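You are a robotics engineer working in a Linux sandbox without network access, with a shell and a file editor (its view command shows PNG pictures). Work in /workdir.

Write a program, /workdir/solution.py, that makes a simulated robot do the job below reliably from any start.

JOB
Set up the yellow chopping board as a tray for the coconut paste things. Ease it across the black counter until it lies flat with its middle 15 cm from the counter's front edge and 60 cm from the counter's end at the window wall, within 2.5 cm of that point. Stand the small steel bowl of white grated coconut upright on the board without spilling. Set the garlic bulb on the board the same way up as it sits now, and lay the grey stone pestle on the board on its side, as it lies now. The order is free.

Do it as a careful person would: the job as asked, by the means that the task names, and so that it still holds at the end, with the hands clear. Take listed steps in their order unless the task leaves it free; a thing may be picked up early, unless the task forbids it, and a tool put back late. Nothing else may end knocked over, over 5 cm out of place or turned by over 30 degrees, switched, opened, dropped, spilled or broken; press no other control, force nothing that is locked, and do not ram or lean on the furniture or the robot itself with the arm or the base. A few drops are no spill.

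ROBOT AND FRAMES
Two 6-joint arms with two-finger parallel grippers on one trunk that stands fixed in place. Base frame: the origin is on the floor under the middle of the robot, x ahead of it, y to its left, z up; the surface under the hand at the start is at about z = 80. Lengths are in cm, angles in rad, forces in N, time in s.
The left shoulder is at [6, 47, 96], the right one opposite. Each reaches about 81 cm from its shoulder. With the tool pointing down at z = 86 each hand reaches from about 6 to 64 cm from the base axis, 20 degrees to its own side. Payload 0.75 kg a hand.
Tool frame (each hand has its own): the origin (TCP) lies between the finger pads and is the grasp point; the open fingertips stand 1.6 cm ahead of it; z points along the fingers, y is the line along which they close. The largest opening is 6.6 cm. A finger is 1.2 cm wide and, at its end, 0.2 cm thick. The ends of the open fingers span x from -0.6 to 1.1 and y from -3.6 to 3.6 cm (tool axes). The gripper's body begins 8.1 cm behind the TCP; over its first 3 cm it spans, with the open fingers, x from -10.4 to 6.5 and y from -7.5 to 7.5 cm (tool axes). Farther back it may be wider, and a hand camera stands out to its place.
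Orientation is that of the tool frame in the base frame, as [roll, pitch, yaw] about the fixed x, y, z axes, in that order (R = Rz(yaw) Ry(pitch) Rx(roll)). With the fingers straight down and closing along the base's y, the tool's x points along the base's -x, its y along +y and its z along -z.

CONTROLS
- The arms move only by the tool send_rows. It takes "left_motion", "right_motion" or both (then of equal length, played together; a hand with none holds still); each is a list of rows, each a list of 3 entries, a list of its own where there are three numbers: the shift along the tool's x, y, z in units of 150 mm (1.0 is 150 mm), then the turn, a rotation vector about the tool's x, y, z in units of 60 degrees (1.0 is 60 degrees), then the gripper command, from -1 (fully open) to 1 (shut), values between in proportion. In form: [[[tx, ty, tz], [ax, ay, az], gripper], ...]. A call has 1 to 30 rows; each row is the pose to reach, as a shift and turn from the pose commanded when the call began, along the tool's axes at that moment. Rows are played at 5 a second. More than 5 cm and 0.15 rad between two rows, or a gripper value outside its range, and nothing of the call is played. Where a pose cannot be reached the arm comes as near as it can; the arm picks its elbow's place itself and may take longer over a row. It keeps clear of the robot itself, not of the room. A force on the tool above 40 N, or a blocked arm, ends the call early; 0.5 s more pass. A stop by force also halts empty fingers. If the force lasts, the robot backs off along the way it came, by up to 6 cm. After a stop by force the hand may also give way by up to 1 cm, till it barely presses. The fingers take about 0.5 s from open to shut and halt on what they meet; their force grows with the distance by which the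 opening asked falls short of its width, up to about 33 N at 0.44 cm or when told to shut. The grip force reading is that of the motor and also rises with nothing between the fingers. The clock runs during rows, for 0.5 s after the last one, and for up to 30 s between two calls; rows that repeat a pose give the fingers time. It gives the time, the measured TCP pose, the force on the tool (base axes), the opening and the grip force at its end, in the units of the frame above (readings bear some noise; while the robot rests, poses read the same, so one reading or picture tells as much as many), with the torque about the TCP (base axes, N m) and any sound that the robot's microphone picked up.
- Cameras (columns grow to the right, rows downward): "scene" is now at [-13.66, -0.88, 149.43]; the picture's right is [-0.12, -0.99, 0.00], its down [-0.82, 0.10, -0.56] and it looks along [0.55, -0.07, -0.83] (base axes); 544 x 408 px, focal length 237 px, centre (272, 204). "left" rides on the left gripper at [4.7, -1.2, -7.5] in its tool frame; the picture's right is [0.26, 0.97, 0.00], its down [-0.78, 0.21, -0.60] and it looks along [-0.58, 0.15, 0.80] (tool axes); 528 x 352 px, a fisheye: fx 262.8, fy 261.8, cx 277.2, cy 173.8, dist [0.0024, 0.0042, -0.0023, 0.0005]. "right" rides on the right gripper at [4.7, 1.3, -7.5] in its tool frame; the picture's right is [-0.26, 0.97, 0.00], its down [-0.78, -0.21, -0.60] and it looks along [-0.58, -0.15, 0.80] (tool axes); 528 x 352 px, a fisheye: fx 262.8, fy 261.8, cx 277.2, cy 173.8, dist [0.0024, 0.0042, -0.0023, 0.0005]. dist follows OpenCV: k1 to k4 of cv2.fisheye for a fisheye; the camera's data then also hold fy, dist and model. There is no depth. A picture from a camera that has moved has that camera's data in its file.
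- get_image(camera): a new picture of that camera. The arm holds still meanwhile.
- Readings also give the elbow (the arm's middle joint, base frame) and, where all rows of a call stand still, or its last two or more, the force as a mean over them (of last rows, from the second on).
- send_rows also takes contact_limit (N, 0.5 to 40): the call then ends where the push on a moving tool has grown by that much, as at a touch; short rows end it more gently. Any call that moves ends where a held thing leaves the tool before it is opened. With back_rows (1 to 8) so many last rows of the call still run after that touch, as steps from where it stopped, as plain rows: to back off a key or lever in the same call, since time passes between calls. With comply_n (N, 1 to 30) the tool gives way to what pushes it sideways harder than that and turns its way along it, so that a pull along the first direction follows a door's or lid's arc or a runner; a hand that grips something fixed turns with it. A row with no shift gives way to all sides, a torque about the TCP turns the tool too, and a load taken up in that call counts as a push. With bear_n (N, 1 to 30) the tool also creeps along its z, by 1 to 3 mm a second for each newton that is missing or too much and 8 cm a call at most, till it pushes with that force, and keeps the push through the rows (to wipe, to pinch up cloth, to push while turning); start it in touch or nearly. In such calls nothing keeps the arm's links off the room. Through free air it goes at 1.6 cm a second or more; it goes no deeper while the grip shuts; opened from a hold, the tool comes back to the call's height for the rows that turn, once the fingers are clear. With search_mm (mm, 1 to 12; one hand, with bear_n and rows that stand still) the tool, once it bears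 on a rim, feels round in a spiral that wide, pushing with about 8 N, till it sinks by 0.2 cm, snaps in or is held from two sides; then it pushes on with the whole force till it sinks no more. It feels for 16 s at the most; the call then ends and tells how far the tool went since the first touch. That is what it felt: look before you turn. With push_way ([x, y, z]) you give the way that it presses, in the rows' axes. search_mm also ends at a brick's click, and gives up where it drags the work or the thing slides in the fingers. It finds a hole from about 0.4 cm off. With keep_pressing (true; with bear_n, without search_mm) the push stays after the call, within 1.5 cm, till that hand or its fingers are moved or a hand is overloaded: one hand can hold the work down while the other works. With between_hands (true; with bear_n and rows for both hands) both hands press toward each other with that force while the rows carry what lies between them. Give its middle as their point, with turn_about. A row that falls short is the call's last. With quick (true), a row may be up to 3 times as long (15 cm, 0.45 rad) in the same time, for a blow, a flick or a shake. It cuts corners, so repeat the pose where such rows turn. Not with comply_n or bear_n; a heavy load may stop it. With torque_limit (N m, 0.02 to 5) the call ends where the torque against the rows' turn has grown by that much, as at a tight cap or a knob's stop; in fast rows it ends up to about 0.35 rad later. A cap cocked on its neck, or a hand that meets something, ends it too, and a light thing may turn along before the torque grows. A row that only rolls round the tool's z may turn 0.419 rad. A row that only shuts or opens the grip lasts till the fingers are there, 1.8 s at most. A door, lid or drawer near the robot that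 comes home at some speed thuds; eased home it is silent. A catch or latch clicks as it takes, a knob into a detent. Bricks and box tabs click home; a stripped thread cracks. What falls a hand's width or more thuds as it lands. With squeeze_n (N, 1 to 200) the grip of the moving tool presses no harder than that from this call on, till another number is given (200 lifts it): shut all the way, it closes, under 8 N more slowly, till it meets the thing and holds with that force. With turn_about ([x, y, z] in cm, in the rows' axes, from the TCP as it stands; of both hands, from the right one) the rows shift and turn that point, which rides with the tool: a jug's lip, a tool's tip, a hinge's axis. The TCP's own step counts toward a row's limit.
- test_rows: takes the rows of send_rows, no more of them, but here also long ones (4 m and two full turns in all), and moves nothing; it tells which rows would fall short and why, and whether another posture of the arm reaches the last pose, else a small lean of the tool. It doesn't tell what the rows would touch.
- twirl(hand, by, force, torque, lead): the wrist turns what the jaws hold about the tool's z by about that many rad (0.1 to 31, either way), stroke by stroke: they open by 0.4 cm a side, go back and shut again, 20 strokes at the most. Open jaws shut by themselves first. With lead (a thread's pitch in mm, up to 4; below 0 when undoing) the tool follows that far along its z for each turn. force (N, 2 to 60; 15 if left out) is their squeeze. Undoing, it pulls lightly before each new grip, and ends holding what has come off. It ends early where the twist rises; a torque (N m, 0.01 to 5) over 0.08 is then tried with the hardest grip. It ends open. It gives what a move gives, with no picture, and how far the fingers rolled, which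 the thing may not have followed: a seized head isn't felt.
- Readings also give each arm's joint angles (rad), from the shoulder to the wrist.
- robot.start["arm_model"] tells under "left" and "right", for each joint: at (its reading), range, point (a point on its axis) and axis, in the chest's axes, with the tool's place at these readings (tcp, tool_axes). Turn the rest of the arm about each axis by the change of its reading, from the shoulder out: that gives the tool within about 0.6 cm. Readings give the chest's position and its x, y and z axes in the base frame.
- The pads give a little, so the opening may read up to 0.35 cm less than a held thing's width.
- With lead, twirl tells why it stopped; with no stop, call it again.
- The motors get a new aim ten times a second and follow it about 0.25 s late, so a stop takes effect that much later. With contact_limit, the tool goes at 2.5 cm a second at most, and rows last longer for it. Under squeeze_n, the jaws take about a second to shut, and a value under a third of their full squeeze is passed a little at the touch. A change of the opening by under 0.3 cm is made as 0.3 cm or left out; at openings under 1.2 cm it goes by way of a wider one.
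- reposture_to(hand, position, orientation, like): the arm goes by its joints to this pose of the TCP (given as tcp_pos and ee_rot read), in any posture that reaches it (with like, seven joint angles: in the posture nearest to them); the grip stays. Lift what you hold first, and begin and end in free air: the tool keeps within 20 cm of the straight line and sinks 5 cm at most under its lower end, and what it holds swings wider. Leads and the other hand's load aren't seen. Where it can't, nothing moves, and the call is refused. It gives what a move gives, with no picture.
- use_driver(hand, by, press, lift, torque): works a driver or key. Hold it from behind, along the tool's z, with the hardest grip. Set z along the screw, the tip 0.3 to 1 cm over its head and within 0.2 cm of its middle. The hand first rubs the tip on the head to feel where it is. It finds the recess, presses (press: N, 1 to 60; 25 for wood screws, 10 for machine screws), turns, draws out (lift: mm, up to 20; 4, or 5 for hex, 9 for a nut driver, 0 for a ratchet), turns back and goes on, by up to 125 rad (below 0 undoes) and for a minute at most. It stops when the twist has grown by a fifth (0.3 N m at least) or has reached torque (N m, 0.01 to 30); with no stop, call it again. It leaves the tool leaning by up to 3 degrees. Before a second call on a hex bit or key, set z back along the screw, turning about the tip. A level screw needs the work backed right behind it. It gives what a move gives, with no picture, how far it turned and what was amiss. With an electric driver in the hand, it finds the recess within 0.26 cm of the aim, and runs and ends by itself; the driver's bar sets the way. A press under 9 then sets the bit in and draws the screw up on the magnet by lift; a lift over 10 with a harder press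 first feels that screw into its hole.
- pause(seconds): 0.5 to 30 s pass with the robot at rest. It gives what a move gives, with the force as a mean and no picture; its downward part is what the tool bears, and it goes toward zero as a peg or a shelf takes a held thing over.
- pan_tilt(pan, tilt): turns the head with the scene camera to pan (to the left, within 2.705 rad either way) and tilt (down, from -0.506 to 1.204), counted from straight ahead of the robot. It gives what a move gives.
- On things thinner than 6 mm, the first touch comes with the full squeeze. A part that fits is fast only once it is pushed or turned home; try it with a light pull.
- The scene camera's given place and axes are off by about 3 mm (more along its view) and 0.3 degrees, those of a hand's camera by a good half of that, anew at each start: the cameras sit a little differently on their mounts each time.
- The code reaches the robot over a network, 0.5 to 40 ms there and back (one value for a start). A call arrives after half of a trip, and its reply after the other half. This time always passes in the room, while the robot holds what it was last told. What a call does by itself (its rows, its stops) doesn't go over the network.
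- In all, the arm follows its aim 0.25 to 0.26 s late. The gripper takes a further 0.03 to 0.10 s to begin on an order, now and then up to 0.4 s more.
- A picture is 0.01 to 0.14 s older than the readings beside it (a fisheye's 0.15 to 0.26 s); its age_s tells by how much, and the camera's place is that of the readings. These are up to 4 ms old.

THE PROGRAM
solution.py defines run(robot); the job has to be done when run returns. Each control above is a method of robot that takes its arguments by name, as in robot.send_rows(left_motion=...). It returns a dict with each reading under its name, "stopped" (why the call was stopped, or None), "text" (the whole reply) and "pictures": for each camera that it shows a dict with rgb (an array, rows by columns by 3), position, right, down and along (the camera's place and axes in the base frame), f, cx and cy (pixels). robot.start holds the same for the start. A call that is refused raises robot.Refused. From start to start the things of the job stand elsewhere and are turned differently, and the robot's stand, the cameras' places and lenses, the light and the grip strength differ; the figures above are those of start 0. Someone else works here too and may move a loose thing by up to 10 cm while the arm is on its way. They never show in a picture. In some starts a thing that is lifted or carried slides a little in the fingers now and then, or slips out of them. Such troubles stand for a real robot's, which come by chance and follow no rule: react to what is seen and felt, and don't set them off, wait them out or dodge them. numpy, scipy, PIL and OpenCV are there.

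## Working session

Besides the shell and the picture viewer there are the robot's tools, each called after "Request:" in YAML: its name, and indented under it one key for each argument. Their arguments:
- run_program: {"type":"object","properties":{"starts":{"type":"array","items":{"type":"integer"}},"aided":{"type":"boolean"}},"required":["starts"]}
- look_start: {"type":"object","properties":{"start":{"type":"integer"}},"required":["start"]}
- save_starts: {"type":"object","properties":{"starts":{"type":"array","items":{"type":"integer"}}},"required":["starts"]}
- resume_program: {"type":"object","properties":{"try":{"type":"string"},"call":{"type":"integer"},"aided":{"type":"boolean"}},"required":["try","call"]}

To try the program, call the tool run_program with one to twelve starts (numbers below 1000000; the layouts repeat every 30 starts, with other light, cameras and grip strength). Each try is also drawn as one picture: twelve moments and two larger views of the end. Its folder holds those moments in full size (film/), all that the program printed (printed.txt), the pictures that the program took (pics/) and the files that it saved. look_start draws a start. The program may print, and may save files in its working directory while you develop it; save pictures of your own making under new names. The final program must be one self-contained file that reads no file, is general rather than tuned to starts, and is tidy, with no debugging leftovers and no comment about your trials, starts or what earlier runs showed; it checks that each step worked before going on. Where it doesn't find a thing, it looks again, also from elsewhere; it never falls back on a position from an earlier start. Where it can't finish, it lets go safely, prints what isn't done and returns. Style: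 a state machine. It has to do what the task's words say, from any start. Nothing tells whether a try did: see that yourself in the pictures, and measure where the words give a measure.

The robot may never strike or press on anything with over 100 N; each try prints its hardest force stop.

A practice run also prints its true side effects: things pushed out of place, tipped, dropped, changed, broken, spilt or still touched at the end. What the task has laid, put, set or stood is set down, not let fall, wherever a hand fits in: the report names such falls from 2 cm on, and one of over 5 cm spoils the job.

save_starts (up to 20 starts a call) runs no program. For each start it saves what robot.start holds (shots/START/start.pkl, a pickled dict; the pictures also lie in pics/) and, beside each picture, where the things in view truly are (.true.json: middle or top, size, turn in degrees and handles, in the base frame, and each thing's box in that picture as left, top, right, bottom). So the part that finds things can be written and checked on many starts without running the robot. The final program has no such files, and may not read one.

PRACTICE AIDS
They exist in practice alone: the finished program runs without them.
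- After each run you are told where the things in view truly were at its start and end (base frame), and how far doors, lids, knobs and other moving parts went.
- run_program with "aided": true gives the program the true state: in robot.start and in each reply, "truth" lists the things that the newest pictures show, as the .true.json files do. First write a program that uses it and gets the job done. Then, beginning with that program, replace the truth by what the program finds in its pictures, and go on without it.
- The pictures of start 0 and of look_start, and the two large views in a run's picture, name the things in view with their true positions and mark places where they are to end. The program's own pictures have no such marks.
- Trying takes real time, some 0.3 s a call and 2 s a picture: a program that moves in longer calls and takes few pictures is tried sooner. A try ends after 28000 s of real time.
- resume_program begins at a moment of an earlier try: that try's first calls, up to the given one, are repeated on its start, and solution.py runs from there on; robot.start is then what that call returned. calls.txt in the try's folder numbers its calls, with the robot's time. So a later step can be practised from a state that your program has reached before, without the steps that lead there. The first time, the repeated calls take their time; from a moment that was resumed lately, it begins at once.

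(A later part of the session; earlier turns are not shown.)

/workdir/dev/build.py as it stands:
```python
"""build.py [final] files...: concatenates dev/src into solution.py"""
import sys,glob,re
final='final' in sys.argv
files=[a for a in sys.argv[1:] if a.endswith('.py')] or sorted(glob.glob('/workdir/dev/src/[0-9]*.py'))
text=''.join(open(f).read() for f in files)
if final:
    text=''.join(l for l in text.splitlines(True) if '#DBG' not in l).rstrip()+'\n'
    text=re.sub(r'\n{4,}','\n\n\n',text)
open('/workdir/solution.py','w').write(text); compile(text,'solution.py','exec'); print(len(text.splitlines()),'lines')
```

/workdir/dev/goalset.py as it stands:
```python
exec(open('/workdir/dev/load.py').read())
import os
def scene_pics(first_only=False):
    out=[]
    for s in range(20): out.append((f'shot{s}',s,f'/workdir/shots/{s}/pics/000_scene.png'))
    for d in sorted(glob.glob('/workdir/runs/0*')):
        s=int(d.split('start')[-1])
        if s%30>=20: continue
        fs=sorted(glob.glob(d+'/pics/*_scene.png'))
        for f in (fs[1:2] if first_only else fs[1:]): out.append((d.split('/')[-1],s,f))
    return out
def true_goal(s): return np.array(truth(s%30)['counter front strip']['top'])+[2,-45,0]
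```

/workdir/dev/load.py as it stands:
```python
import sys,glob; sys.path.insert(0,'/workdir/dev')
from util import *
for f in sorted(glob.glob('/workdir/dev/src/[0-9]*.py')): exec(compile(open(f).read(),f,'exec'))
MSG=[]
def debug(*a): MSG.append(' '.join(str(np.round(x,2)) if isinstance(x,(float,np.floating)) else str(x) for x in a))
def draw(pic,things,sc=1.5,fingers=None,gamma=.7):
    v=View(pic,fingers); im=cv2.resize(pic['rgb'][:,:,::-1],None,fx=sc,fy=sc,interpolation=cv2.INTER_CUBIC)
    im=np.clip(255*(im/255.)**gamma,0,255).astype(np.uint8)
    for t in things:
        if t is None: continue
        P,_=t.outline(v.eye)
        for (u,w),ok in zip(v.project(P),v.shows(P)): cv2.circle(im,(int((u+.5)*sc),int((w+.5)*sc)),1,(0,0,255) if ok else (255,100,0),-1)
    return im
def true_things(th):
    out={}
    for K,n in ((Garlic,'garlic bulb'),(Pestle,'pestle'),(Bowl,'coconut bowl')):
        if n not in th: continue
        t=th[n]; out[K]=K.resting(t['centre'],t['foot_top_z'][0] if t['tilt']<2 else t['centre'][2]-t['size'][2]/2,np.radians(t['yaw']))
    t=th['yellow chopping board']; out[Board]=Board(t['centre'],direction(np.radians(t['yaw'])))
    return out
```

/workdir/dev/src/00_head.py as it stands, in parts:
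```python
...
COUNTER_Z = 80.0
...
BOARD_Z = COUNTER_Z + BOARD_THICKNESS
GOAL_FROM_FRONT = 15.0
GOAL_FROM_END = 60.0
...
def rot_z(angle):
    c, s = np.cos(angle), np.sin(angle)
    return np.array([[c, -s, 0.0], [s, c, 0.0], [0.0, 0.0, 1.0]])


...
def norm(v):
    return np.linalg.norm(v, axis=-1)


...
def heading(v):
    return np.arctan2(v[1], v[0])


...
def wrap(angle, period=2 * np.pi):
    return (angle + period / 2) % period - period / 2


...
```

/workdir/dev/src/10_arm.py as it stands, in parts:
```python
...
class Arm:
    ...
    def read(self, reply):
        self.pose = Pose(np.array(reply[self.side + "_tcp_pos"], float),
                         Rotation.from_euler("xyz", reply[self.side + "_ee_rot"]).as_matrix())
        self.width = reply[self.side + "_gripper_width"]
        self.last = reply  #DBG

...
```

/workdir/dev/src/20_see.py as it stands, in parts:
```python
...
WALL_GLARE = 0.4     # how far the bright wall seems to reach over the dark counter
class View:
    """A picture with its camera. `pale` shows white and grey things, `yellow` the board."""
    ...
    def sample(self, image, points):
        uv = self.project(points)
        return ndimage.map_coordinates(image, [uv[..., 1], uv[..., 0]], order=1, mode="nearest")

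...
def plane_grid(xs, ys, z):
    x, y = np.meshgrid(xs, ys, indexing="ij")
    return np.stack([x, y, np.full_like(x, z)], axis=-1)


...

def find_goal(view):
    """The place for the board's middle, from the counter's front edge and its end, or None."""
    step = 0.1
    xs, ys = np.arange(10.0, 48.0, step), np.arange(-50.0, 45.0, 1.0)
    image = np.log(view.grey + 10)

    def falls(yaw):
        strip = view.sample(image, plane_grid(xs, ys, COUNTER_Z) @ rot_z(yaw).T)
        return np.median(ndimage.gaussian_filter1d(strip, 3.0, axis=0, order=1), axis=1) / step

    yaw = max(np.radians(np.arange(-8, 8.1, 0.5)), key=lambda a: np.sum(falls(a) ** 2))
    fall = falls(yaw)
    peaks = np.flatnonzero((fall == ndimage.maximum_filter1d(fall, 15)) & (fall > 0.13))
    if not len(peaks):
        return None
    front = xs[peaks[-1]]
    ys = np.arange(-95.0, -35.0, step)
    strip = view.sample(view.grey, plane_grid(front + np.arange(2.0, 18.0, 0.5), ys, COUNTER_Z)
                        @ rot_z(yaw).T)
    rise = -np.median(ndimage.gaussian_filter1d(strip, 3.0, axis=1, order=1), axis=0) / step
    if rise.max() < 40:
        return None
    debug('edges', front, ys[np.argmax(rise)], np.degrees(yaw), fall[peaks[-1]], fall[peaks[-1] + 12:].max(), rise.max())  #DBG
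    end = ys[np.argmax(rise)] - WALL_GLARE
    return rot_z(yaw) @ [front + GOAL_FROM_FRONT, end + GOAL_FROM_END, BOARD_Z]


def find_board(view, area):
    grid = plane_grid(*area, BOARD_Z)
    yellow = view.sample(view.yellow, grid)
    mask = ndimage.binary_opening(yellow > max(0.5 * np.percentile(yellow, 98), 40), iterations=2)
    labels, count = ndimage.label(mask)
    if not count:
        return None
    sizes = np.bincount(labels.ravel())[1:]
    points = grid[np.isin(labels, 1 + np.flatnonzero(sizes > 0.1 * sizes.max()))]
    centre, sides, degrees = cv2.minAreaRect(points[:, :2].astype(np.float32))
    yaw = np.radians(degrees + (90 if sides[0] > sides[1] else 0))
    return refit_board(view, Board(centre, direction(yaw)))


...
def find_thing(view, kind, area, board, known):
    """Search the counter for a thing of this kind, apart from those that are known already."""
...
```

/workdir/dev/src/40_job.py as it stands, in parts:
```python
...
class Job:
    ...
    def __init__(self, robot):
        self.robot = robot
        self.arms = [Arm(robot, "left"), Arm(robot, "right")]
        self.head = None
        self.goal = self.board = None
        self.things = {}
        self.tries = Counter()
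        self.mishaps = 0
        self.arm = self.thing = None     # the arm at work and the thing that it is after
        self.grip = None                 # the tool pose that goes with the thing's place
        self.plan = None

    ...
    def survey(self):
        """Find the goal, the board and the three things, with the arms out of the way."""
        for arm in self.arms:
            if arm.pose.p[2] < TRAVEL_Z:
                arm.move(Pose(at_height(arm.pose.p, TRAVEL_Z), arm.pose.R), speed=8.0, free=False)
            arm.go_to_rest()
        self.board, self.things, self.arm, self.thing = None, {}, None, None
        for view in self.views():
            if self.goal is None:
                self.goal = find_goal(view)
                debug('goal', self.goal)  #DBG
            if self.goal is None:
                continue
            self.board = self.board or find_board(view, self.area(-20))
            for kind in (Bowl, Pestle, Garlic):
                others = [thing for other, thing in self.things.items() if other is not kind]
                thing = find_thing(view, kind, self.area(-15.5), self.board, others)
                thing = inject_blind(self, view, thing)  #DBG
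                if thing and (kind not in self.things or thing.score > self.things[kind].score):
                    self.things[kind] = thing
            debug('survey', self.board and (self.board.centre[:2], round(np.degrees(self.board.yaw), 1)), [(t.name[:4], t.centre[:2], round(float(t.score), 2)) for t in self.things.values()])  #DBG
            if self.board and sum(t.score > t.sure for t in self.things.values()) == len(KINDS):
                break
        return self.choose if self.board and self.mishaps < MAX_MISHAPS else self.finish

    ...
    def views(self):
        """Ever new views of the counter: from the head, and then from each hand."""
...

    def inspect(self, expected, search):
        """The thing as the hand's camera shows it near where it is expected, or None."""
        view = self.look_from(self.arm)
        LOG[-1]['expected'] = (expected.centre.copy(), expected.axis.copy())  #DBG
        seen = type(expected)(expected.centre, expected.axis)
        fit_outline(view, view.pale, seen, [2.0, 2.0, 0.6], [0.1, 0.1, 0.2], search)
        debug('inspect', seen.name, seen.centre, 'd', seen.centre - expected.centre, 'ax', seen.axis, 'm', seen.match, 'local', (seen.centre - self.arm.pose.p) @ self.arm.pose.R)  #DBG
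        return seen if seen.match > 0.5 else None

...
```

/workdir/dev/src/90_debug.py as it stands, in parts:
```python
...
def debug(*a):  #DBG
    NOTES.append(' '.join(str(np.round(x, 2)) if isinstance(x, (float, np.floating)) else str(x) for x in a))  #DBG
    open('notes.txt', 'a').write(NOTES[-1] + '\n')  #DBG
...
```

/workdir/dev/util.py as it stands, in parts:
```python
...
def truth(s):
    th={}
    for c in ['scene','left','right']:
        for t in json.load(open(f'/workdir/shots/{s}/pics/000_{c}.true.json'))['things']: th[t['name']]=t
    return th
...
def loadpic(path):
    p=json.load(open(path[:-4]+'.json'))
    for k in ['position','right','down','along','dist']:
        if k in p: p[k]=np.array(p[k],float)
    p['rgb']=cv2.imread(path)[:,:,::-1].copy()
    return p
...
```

View /workdir/dev/a.png

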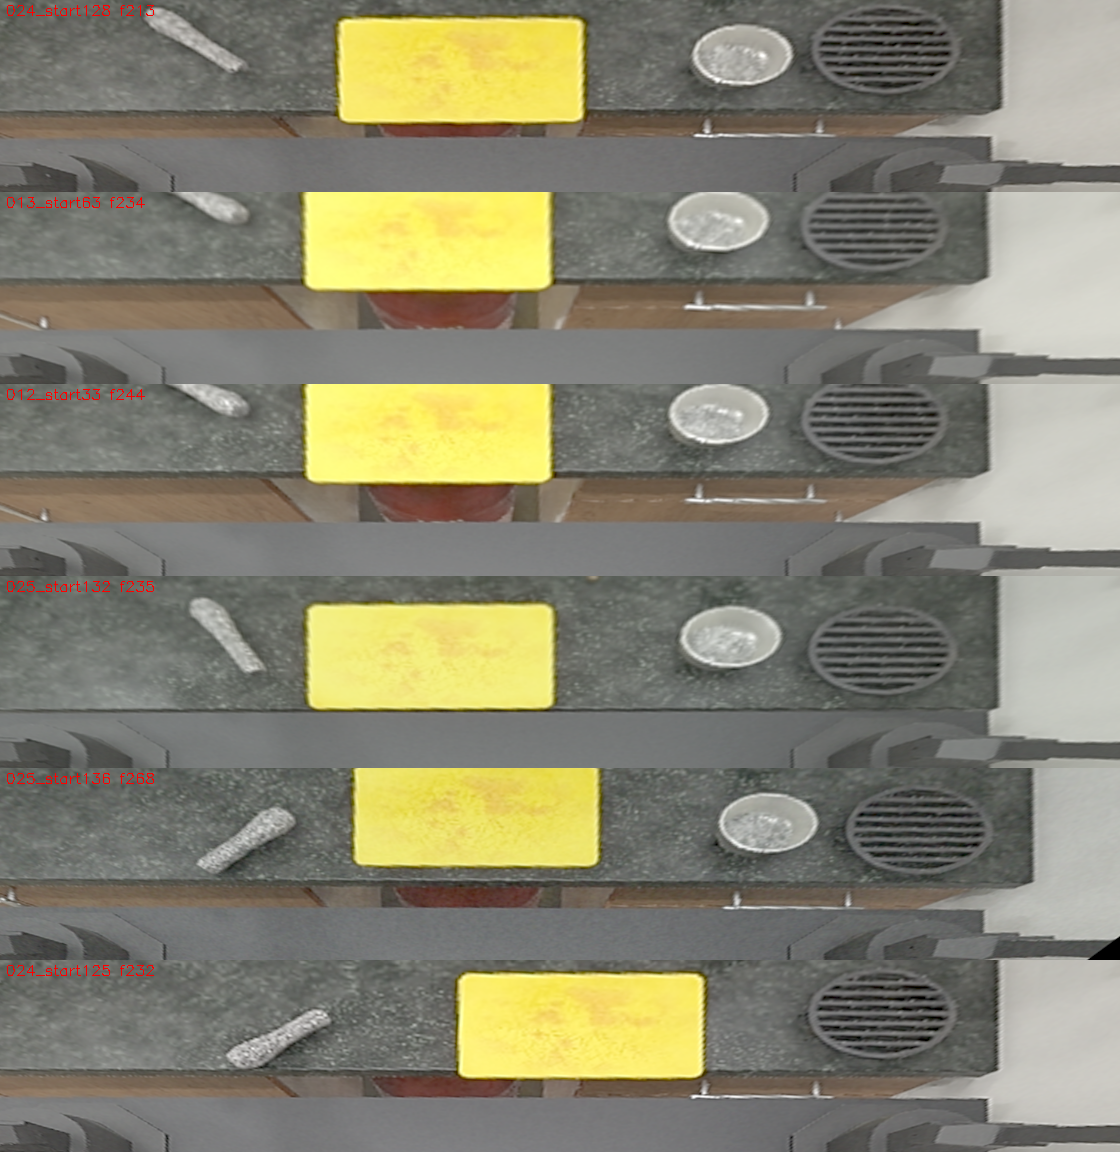

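```bash
cd /workdir/dev; cp -r src /workdir/dev/src_before_goalfix; python - <<'EOF'
p='src/20_see.py'; s=open(p).read()
old=s[s.index('def find_goal(view):'):s.index('def find_board(view, area):')]
new='''def find_goal(view):
    """The place for the board's middle, from the counter's front edge and its end, or None.

    The front edge is the farthest strong step from the dark front face up to the top. It is
    sought beside the board, whose own edge makes such a step too.
    """
    step = 0.1
    xs, ys = np.arange(10.0, 48.0, step), np.arange(-58.0, 58.0, 1.0)
    grid = plane_grid(xs, ys, COUNTER_Z)
    grid = grid[:, view.sample(view.yellow, grid).max(axis=0) < 60]
    if grid.shape[1] < 30:
        return None
    image = np.log(view.grey + 10)

    def slopes(yaw):
        strip = view.sample(image, grid @ rot_z(yaw).T)
        return np.median(ndimage.gaussian_filter1d(strip, 3.0, axis=0, order=1), axis=1) / step

    yaw = max(np.radians(np.arange(-8, 8.1, 0.5)), key=lambda a: np.sum(slopes(a) ** 2))
    slope = slopes(yaw)
    strong = slope > max(0.45 * slope.max(), 0.15)
    peaks = np.flatnonzero(strong & (slope == ndimage.maximum_filter1d(slope, 15)))
    if not len(peaks):
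        return None
    front = xs[peaks[-1]]
    ys = np.arange(-95.0, -35.0, step)
    strip = view.sample(view.grey, plane_grid(front + np.arange(2.0, 18.0, 0.5), ys, COUNTER_Z)
                        @ rot_z(yaw).T)
    rise = -np.median(ndimage.gaussian_filter1d(strip, 3.0, axis=1, order=1), axis=0) / step
    if rise.max() < 40:
        return None
    debug('edges', front, ys[np.argmax(rise)], np.degrees(yaw), slope[peaks[-1]], slope[peaks[-1] + 12:].max(), slope[:peaks[-1] - 12].max(), rise.max(), rise[np.abs(ys - ys[np.argmax(rise)]) > 1.5].max(), grid.shape[1])  #DBG
    end = ys[np.argmax(rise)] - WALL_GLARE
    return rot_z(yaw) @ [front + GOAL_FROM_FRONT, end + GOAL_FROM_END, BOARD_Z]


'''
open(p,'w').write(s.replace(old,new))
EOF
cat > t_goal5.py <<'EOF'
exec(open('/workdir/dev/goalset.py').read())
from multiprocessing import Pool
def spoil(rgb,mode,rng):
    x=rgb.astype(np.float32)
    if mode=='blur': x=cv2.GaussianBlur(x,(0,0),1.0)
    if mode=='dark': x=x*.55+rng.normal(0,3,x.shape)
    if mode=='bright': x=x*1.5
    if mode=='noise': x=x+rng.normal(0,9,x.shape)
    if mode=='cast': x=x*[1.15,1.05,.8]
    if mode=='cold': x=x*[.85,1,1.2]
    return np.clip(x,0,255).astype(np.uint8)
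def one(a):
    (name,s,f),mode=a; p=loadpic(f); p['rgb']=spoil(p['rgb'],mode,np.random.default_rng(0)); g=find_goal(View(p))
    if g is None: return [np.nan]*11
    return list((g-true_goal(s))[:2])+[float(x) for x in MSG[-1].split()[1:]]
if __name__=='__main__':
  with Pool(os.cpu_count()) as pool:
    for mode,P in [('all',scene_pics())]+[(m,scene_pics(True)) for m in ('','blur','dark','bright','noise','cast','cold')]:
        R=np.array(pool.map(one,[(p,mode) for p in P])); ok=~np.isnan(R[:,0]); Q=R[ok]
        bad=[(P[i][2][14:],R[i].round(2).tolist()) for i in np.flatnonzero(ok&(np.abs(R[:,:2]).max(axis=1)>1.6))]
        print(mode or 'first',len(P),'none',(~ok).sum(),'mean',Q[:,:2].mean(0),'sd',Q[:,:2].std(0),'max',np.abs(Q[:,:2]).max(0),'true min %.2f behind/true %.2f before/true %.2f rise min %.0f second/rise %.2f cols %d'%(Q[:,5].min(),(Q[:,6]/Q[:,5]).max(),(Q[:,7]/Q[:,5]).max(),Q[:,8].min(),(Q[:,9]/Q[:,8]).max(),Q[:,10].min()),'bad',len(bad))
        for b in bad[:6]: print('   ',b)
        if (~ok).sum(): print('   none:',[P[i][2][14:] for i in np.flatnonzero(~ok)][:8])
EOF
nproc; time python t_goal5.py
```

```text
2
all 1428 none 112 mean [-0.04  0.02] sd [0.34 0.46] max [0.8  2.31] true min 0.49 behind/true 0.21 before/true 0.14 rise min 43 second/rise 0.83 cols 81 bad 3
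    ('013_start61/pics/069_scene.png', [-0.53, -2.31, 29.4, -67.3, 0.5, 0.65, 0.06, 0.02, 47.99, 18.9, 85.0])
    ('018_start101/pics/020_scene.png', [0.04, -1.85, 25.1, -66.1, -0.5, 0.77, 0.08, 0.02, 44.24, 18.35, 85.0])
    ('023_start71/pics/020_scene.png', [-0.6, -1.6, 24.4, -66.2, 0.0, 0.72, 0.04, 0.03, 53.58, 18.1, 85.0])
   none: ['004_start0/pics/009_scene.png', '004_start0/pics/011_scene.png', '005_start0/pics/199_scene.png', '005_start0/pics/201_scene.png', '010_start2/pics/023_scene.png', '010_start2/pics/046_scene.png', '010_start2/pics/048_scene.png', '010_start3/pics/039_scene.png']
first 114 none 1 mean [-0.03  0.02] sd [0.33 0.43] max [0.8 1.2] true min 0.54 behind/true 0.20 before/true 0.14 rise min 87 second/rise 0.15 cols 84 bad 0
   none: ['005_start0/pics/199_scene.png']
blur 114 none 1 mean [-0.08  0.03] sd [0.34 0.43] max [0.9 1.2] true min 0.34 behind/true 0.16 before/true 0.07 rise min 51 second/rise 0.18 cols 84 bad 0
   none: ['005_start0/pics/199_scene.png']
dark 114 none 1 mean [-0.03  0.03] sd [0.34 0.43] max [0.8 1.2] true min 0.48 behind/true 0.23 before/true 0.11 rise min 49 second/rise 0.16 cols 85 bad 0
   none: ['005_start0/pics/199_scene.png']
bright 114 none 0 mean [-0.03 -0.  ] sd [0.34 0.51] max [0.8  3.05] true min 0.57 behind/true 0.19 before/true 0.13 rise min 43 second/rise 0.23 cols 84 bad 1
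    ('005_start0/pics/199_scene.png', [0.23, -3.05, 25.3, -67.3, -0.5, 0.74, 0.11, 0.02, 43.16, 10.03, 84.0])
noise 114 none 1 mean [-0.02  0.03] sd [0.34 0.43] max [0.8 1.2] true min 0.54 behind/true 0.21 before/true 0.14 rise min 89 second/rise 0.17 cols 83 bad 0
   none: ['005_start0/pics/199_scene.png']
cast 114 none 1 mean [-0.03  0.02] sd [0.34 0.43] max [0.8 1.2] true min 0.53 behind/true 0.21 before/true 0.17 rise min 87 second/rise 0.15 cols 76 bad 0
   none: ['005_start0/pics/199_scene.png']
cold 114 none 1 mean [-0.03  0.02] sd [0.33 0.43] max [0.8 1.2] true min 0.55 behind/true 0.19 before/true 0.08 rise min 88 second/rise 0.15 cols 84 bad 0
   none: ['005_start0/pics/199_scene.png']
real	2m27.842s
user	4m45.535s
sys	0m1.501s
```

```bash
cd /workdir/dev; python - <<'EOF'
p='src/40_job.py'; s=open(p).read()
s=s.replace('''        for view in self.views():
            if self.goal is None:
                self.goal = find_goal(view)
                debug('goal', self.goal)  #DBG
            if self.goal is None:
                continue
''','''        for count, view in enumerate(self.views()):
            if count == 0 or self.goal is None:
                self.measure_goal(view)
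                debug('goal', self.goal)  #DBG
            if self.goal is None:
                continue
''')
s=s.replace('''        self.goal = self.board = None
        self.things = {}
''','''        self.goal = self.board = None
        self.goal_readings = []
        self.things = {}
''')
s=s.replace('''    def inspect(self, expected, search):''','''    def measure_goal(self, view):
        """Measure the goal once more; it is taken as the median of all the measurements."""
        goal = find_goal(view)
        if goal is not None:
            self.goal_readings.append(goal)
            self.goal = np.median(self.goal_readings, axis=0)

    def inspect(self, expected, search):''')
open(p,'w').write(s)
EOF
python build.py; cat t_scene.py
```

```text
1213 lines
exec(open('/workdir/dev/load.py').read())
import time
for s in range(20):
    p=start(s)['pictures']['scene']; th=truth(s); T=true_things(th); v=View(p); MSG.clear(); t0=time.time()
    g=find_goal(v); tg=np.array(th['counter front strip']['top'])+[2,-45,0]
    area=(np.arange(tg[0]-19,tg[0]+27,.3),np.arange(tg[1]-56,tg[1]+62,.3))
    b=find_board(v,area); line=f'{s:2d} goal {(g-tg)[:2] if g is not None else None} board {(b.centre-T[Board].centre)[:2]} {np.degrees(b.yaw):.1f} m{b.match:.2f}'
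    known=[]
    for K in (Bowl,Garlic,Pestle):
        t=find_thing(v,K,area,b,known)
        if t: known.append(t); line+=f' | {K.name[:4]} {(t.centre-T[K].centre)[:2]} m{t.match:.2f}'+(f' {np.degrees(wrap(heading(t.axis)-heading(T[K].axis))):.0f}' if K is Pestle else '')
        else: line+=f' | {K.name[:4]} None'
    print(line.replace('  ',' '),'%.1fs'%(time.time()-t0), MSG[0][-18:])
```

Request:
save_starts:
  starts: [150,151,152,153,154,155,156,157,158,159,160,161,162,163,164,165,166,167,168,169]

```text
shots/150: start.pkl, pics/000_scene.true.json, pics/000_right.true.json, pics/000_left.true.json
shots/151: start.pkl, pics/000_scene.true.json, pics/000_right.true.json, pics/000_left.true.json
shots/152: start.pkl, pics/000_scene.true.json, pics/000_right.true.json, pics/000_left.true.json
shots/153: start.pkl, pics/000_scene.true.json, pics/000_right.true.json, pics/000_left.true.json
shots/154: start.pkl, pics/000_scene.true.json, pics/000_right.true.json, pics/000_left.true.json
shots/155: start.pkl, pics/000_scene.true.json, pics/000_right.true.json, pics/000_left.true.json
shots/156: start.pkl, pics/000_scene.true.json, pics/000_right.true.json, pics/000_left.true.json
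shots/157: start.pkl, pics/000_scene.true.json, pics/000_right.true.json, pics/000_left.true.json
shots/158: start.pkl, pics/000_scene.true.json, pics/000_right.true.json, pics/000_left.true.json
shots/159: start.pkl, pics/000_scene.true.json, pics/000_right.true.json, pics/000_left.true.json
shots/160: start.pkl, pics/000_scene.true.json, pics/000_right.true.json, pics/000_left.true.json
shots/161: start.pkl, pics/000_scene.true.json, pics/000_right.true.json, pics/000_left.true.json
shots/162: start.pkl, pics/000_scene.true.json, pics/000_right.true.json, pics/000_left.true.json
shots/163: start.pkl, pics/000_scene.true.json, pics/000_right.true.json, pics/000_left.true.json
shots/164: start.pkl, pics/000_scene.true.json, pics/000_right.true.json, pics/000_left.true.json
shots/165: start.pkl, pics/000_scene.true.json, pics/000_right.true.json, pics/000_left.true.json
shots/166: start.pkl, pics/000_scene.true.json, pics/000_right.true.json, pics/000_left.true.json
shots/167: start.pkl, pics/000_scene.true.json, pics/000_right.true.json, pics/000_left.true.json
shots/168: start.pkl, pics/000_scene.true.json, pics/000_right.true.json, pics/000_left.true.json
shots/169: start.pkl, pics/000_scene.true.json, pics/000_right.true.json, pics/000_left.true.json
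```

Request:
save_starts:
  starts: [180,181,182,183,184,185,186,187,188,189,190,191,192,193,194,195,196,197,198,199]

```text
shots/180: start.pkl, pics/000_scene.true.json, pics/000_right.true.json, pics/000_left.true.json
shots/181: start.pkl, pics/000_scene.true.json, pics/000_right.true.json, pics/000_left.true.json
shots/182: start.pkl, pics/000_scene.true.json, pics/000_right.true.json, pics/000_left.true.json
shots/183: start.pkl, pics/000_scene.true.json, pics/000_right.true.json, pics/000_left.true.json
shots/184: start.pkl, pics/000_scene.true.json, pics/000_right.true.json, pics/000_left.true.json
shots/185: start.pkl, pics/000_scene.true.json, pics/000_right.true.json, pics/000_left.true.json
shots/186: start.pkl, pics/000_scene.true.json, pics/000_right.true.json, pics/000_left.true.json
shots/187: start.pkl, pics/000_scene.true.json, pics/000_right.true.json, pics/000_left.true.json
shots/188: start.pkl, pics/000_scene.true.json, pics/000_right.true.json, pics/000_left.true.json
shots/189: start.pkl, pics/000_scene.true.json, pics/000_right.true.json, pics/000_left.true.json
shots/190: start.pkl, pics/000_scene.true.json, pics/000_right.true.json, pics/000_left.true.json
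shots/191: start.pkl, pics/000_scene.true.json, pics/000_right.true.json, pics/000_left.true.json
shots/192: start.pkl, pics/000_scene.true.json, pics/000_right.true.json, pics/000_left.true.json
shots/193: start.pkl, pics/000_scene.true.json, pics/000_right.true.json, pics/000_left.true.json
shots/194: start.pkl, pics/000_scene.true.json, pics/000_right.true.json, pics/000_left.true.json
shots/195: start.pkl, pics/000_scene.true.json, pics/000_right.true.json, pics/000_left.true.json
shots/196: start.pkl, pics/000_scene.true.json, pics/000_right.true.json, pics/000_left.true.json
shots/197: start.pkl, pics/000_scene.true.json, pics/000_right.true.json, pics/000_left.true.json
shots/198: start.pkl, pics/000_scene.true.json, pics/000_right.true.json, pics/000_left.true.json
shots/199: start.pkl, pics/000_scene.true.json, pics/000_right.true.json, pics/000_left.true.json
```

Request:
save_starts:
  starts: [210,211,212,213,214,215,216,217,218,219,220,221,222,223,224,225,226,227,228,229]

```text
shots/210: start.pkl, pics/000_scene.true.json, pics/000_right.true.json, pics/000_left.true.json
shots/211: start.pkl, pics/000_scene.true.json, pics/000_right.true.json, pics/000_left.true.json
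shots/212: start.pkl, pics/000_scene.true.json, pics/000_right.true.json, pics/000_left.true.json
shots/213: start.pkl, pics/000_scene.true.json, pics/000_right.true.json, pics/000_left.true.json
shots/214: start.pkl, pics/000_scene.true.json, pics/000_right.true.json, pics/000_left.true.json
shots/215: start.pkl, pics/000_scene.true.json, pics/000_right.true.json, pics/000_left.true.json
shots/216: start.pkl, pics/000_scene.true.json, pics/000_right.true.json, pics/000_left.true.json
shots/217: start.pkl, pics/000_scene.true.json, pics/000_right.true.json, pics/000_left.true.json
shots/218: start.pkl, pics/000_scene.true.json, pics/000_right.true.json, pics/000_left.true.json
shots/219: start.pkl, pics/000_scene.true.json, pics/000_right.true.json, pics/000_left.true.json
shots/220: start.pkl, pics/000_scene.true.json, pics/000_right.true.json, pics/000_left.true.json
shots/221: start.pkl, pics/000_scene.true.json, pics/000_right.true.json, pics/000_left.true.json
shots/222: start.pkl, pics/000_scene.true.json, pics/000_right.true.json, pics/000_left.true.json
shots/223: start.pkl, pics/000_scene.true.json, pics/000_right.true.json, pics/000_left.true.json
shots/224: start.pkl, pics/000_scene.true.json, pics/000_right.true.json, pics/000_left.true.json
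shots/225: start.pkl, pics/000_scene.true.json, pics/000_right.true.json, pics/000_left.true.json
shots/226: start.pkl, pics/000_scene.true.json, pics/000_right.true.json, pics/000_left.true.json
shots/227: start.pkl, pics/000_scene.true.json, pics/000_right.true.json, pics/000_left.true.json
shots/228: start.pkl, pics/000_scene.true.json, pics/000_right.true.json, pics/000_left.true.json
shots/229: start.pkl, pics/000_scene.true.json, pics/000_right.true.json, pics/000_left.true.json
```

Request:
save_starts:
  starts: [240,241,242,243,244,245,246,247,248,249,250,251,252,253,254,255,256,257,258,259]

```text
shots/240: start.pkl, pics/000_scene.true.json, pics/000_right.true.json, pics/000_left.true.json
shots/241: start.pkl, pics/000_scene.true.json, pics/000_right.true.json, pics/000_left.true.json
shots/242: start.pkl, pics/000_scene.true.json, pics/000_right.true.json, pics/000_left.true.json
shots/243: start.pkl, pics/000_scene.true.json, pics/000_right.true.json, pics/000_left.true.json
shots/244: start.pkl, pics/000_scene.true.json, pics/000_right.true.json, pics/000_left.true.json
shots/245: start.pkl, pics/000_scene.true.json, pics/000_right.true.json, pics/000_left.true.json
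shots/246: start.pkl, pics/000_scene.true.json, pics/000_right.true.json, pics/000_left.true.json
shots/247: start.pkl, pics/000_scene.true.json, pics/000_right.true.json, pics/000_left.true.json
shots/248: start.pkl, pics/000_scene.true.json, pics/000_right.true.json, pics/000_left.true.json
shots/249: start.pkl, pics/000_scene.true.json, pics/000_right.true.json, pics/000_left.true.json
shots/250: start.pkl, pics/000_scene.true.json, pics/000_right.true.json, pics/000_left.true.json
shots/251: start.pkl, pics/000_scene.true.json, pics/000_right.true.json, pics/000_left.true.json
shots/252: start.pkl, pics/000_scene.true.json, pics/000_right.true.json, pics/000_left.true.json
shots/253: start.pkl, pics/000_scene.true.json, pics/000_right.true.json, pics/000_left.true.json
shots/254: start.pkl, pics/000_scene.true.json, pics/000_right.true.json, pics/000_left.true.json
shots/255: start.pkl, pics/000_scene.true.json, pics/000_right.true.json, pics/000_left.true.json
shots/256: start.pkl, pics/000_scene.true.json, pics/000_right.true.json, pics/000_left.true.json
shots/257: start.pkl, pics/000_scene.true.json, pics/000_right.true.json, pics/000_left.true.json
shots/258: start.pkl, pics/000_scene.true.json, pics/000_right.true.json, pics/000_left.true.json
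shots/259: start.pkl, pics/000_scene.true.json, pics/000_right.true.json, pics/000_left.true.json
```

```bash
cd /workdir/dev; cat > t_scene2.py <<'EOF'
exec(open('/workdir/dev/goalset.py').read())
from multiprocessing import Pool
def one(a):
    name,s,f=a; p=loadpic(f); th=truth(s%30); T=true_things(th); v=View(p); MSG.clear()
    g=find_goal(v); tg=true_goal(s); e=MSG[-1] if g is not None else ''
    area=lambda n:(tg[0]+np.arange(n,32,.3),tg[1]+np.arange(-57,66,.3))
    b=find_board(v,area(-20)); r=dict(name=name,f=f,g=None if g is None else (g-tg)[:2],e=e,b=None if b is None else ((b.centre-T[Board].centre)[:2],b.match),bright=np.median(v.grey),foc=p['f'])
    known=[]
    for K in (Bowl,Pestle,Garlic):
        t=find_thing(v,K,area(-15.5),b,known)
        if t: known.append(t)
        r[K.name]=None if t is None else (norm((t.centre-T[K].centre)[:2]),t.score-K.sure,np.degrees(wrap(heading(t.axis)-heading(T[K].axis))) if K is Pestle else 0)
    return r
if __name__=='__main__':
    shots=[(f'shot{s}',s,f'/workdir/shots/{s}/pics/000_scene.png') for s in sorted(map(int,os.listdir('/workdir/shots'))) if s>=150]
    runs=[p for p in scene_pics(True)[20:] if p[0]>='010' and p[0][:3] not in ('019','020','021','022')]
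    with Pool(2) as pool:
      for tag,P in (('shots',shots),('runs',runs)):
        R=pool.map(one,P); print(tag,len(R),'bright',np.percentile([r['bright'] for r in R],[0,50,100]),'f',np.percentile([r['foc'] for r in R],[0,50,100]))
        print(' goal none',[r['name'] for r in R if r['g'] is None],'board none',[r['name'] for r in R if r['b'] is None])
        D=np.array([r['g']-r['b'][0] for r in R if r['g'] is not None and r['b'] and r['b'][1]>.7]); print(' goal-board',len(D),D.mean(0),D.std(0),np.abs(D).max(0))
        E=np.array([[float(x) for x in r['e'].split()[1:]] for r in R if r['e']]); print(' true min %.2f behind %.2f before %.2f rise min %.0f'%(E[:,3].min(),(E[:,4]/E[:,3]).max(),(E[:,5]/E[:,3]).max(),E[:,6].min()), 'goal err max',np.abs([r['g'] for r in R if r['g'] is not None]).max(0))
        for K in (Bowl,Pestle,Garlic):
            good=[r[K.name] for r in R if r[K.name] and r[K.name][0]<2]
            print(' ',K.name,'good',len(good),'score-sure',np.percentile([x[1] for x in good],[0,5,50]),'flips',sum(abs(x[2])>20 for x in good),'none',[r['name'] for r in R if r[K.name] is None],'wrong',[(r['name'],round(float(r[K.name][0]),1),round(float(r[K.name][1]),2)) for r in R if r[K.name] and r[K.name][0]>=2])
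EOF
time python t_scene2.py
```

```text
shots 80 bright [57.33 72.17 85.67] f [203.4  238.05 282.2 ]
 goal none [] board none []
 goal-board 80 [-0.06 -0.09] [0.09 0.38] [0.29 0.97]
 true min 0.56 behind 0.15 before 0.06 rise min 75 goal err max [0.84 1.5 ]
  coconut bowl good 69 score-sure [-0.21 -0.05  0.34] flips 0 none ['shot151', 'shot154', 'shot168', 'shot181', 'shot184', 'shot211', 'shot214', 'shot223', 'shot228', 'shot241', 'shot244'] wrong []
  pestle good 80 score-sure [0.2  0.33 0.46] flips 0 none [] wrong []
  garlic bulb good 75 score-sure [-0.02  0.18  0.31] flips 0 none ['shot169'] wrong [('shot153', 48.0, -0.25), ('shot183', 49.2, -0.29), ('shot187', 27.7, -0.29), ('shot188', 27.0, -0.18)]
runs 88 bright [61.67 71.67 95.33] f [203.  235.9 281.6]
 goal none [] board none []
 goal-board 88 [-0.07 -0.01] [0.11 0.31] [0.33 0.77]
 true min 0.54 behind 0.15 before 0.08 rise min 87 goal err max [0.8 1.2]
  coconut bowl good 88 score-sure [0.22 0.27 0.46] flips 0 none [] wrong []
  pestle good 88 score-sure [0.3  0.36 0.47] flips 0 none [] wrong []
  garlic bulb good 88 score-sure [0.22 0.24 0.32] flips 0 none [] wrong []
real	1m8.335s
user	1m42.119s
sys	0m1.713s
```

```bash
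cd /workdir/dev; python build.py final; grep -n -i "dbg\|debug\|truth\|inject\|pickle\|open(" ../solution.py; awk 'length>100' ../solution.py | wc -l
```

```text
1126 lines
0
```

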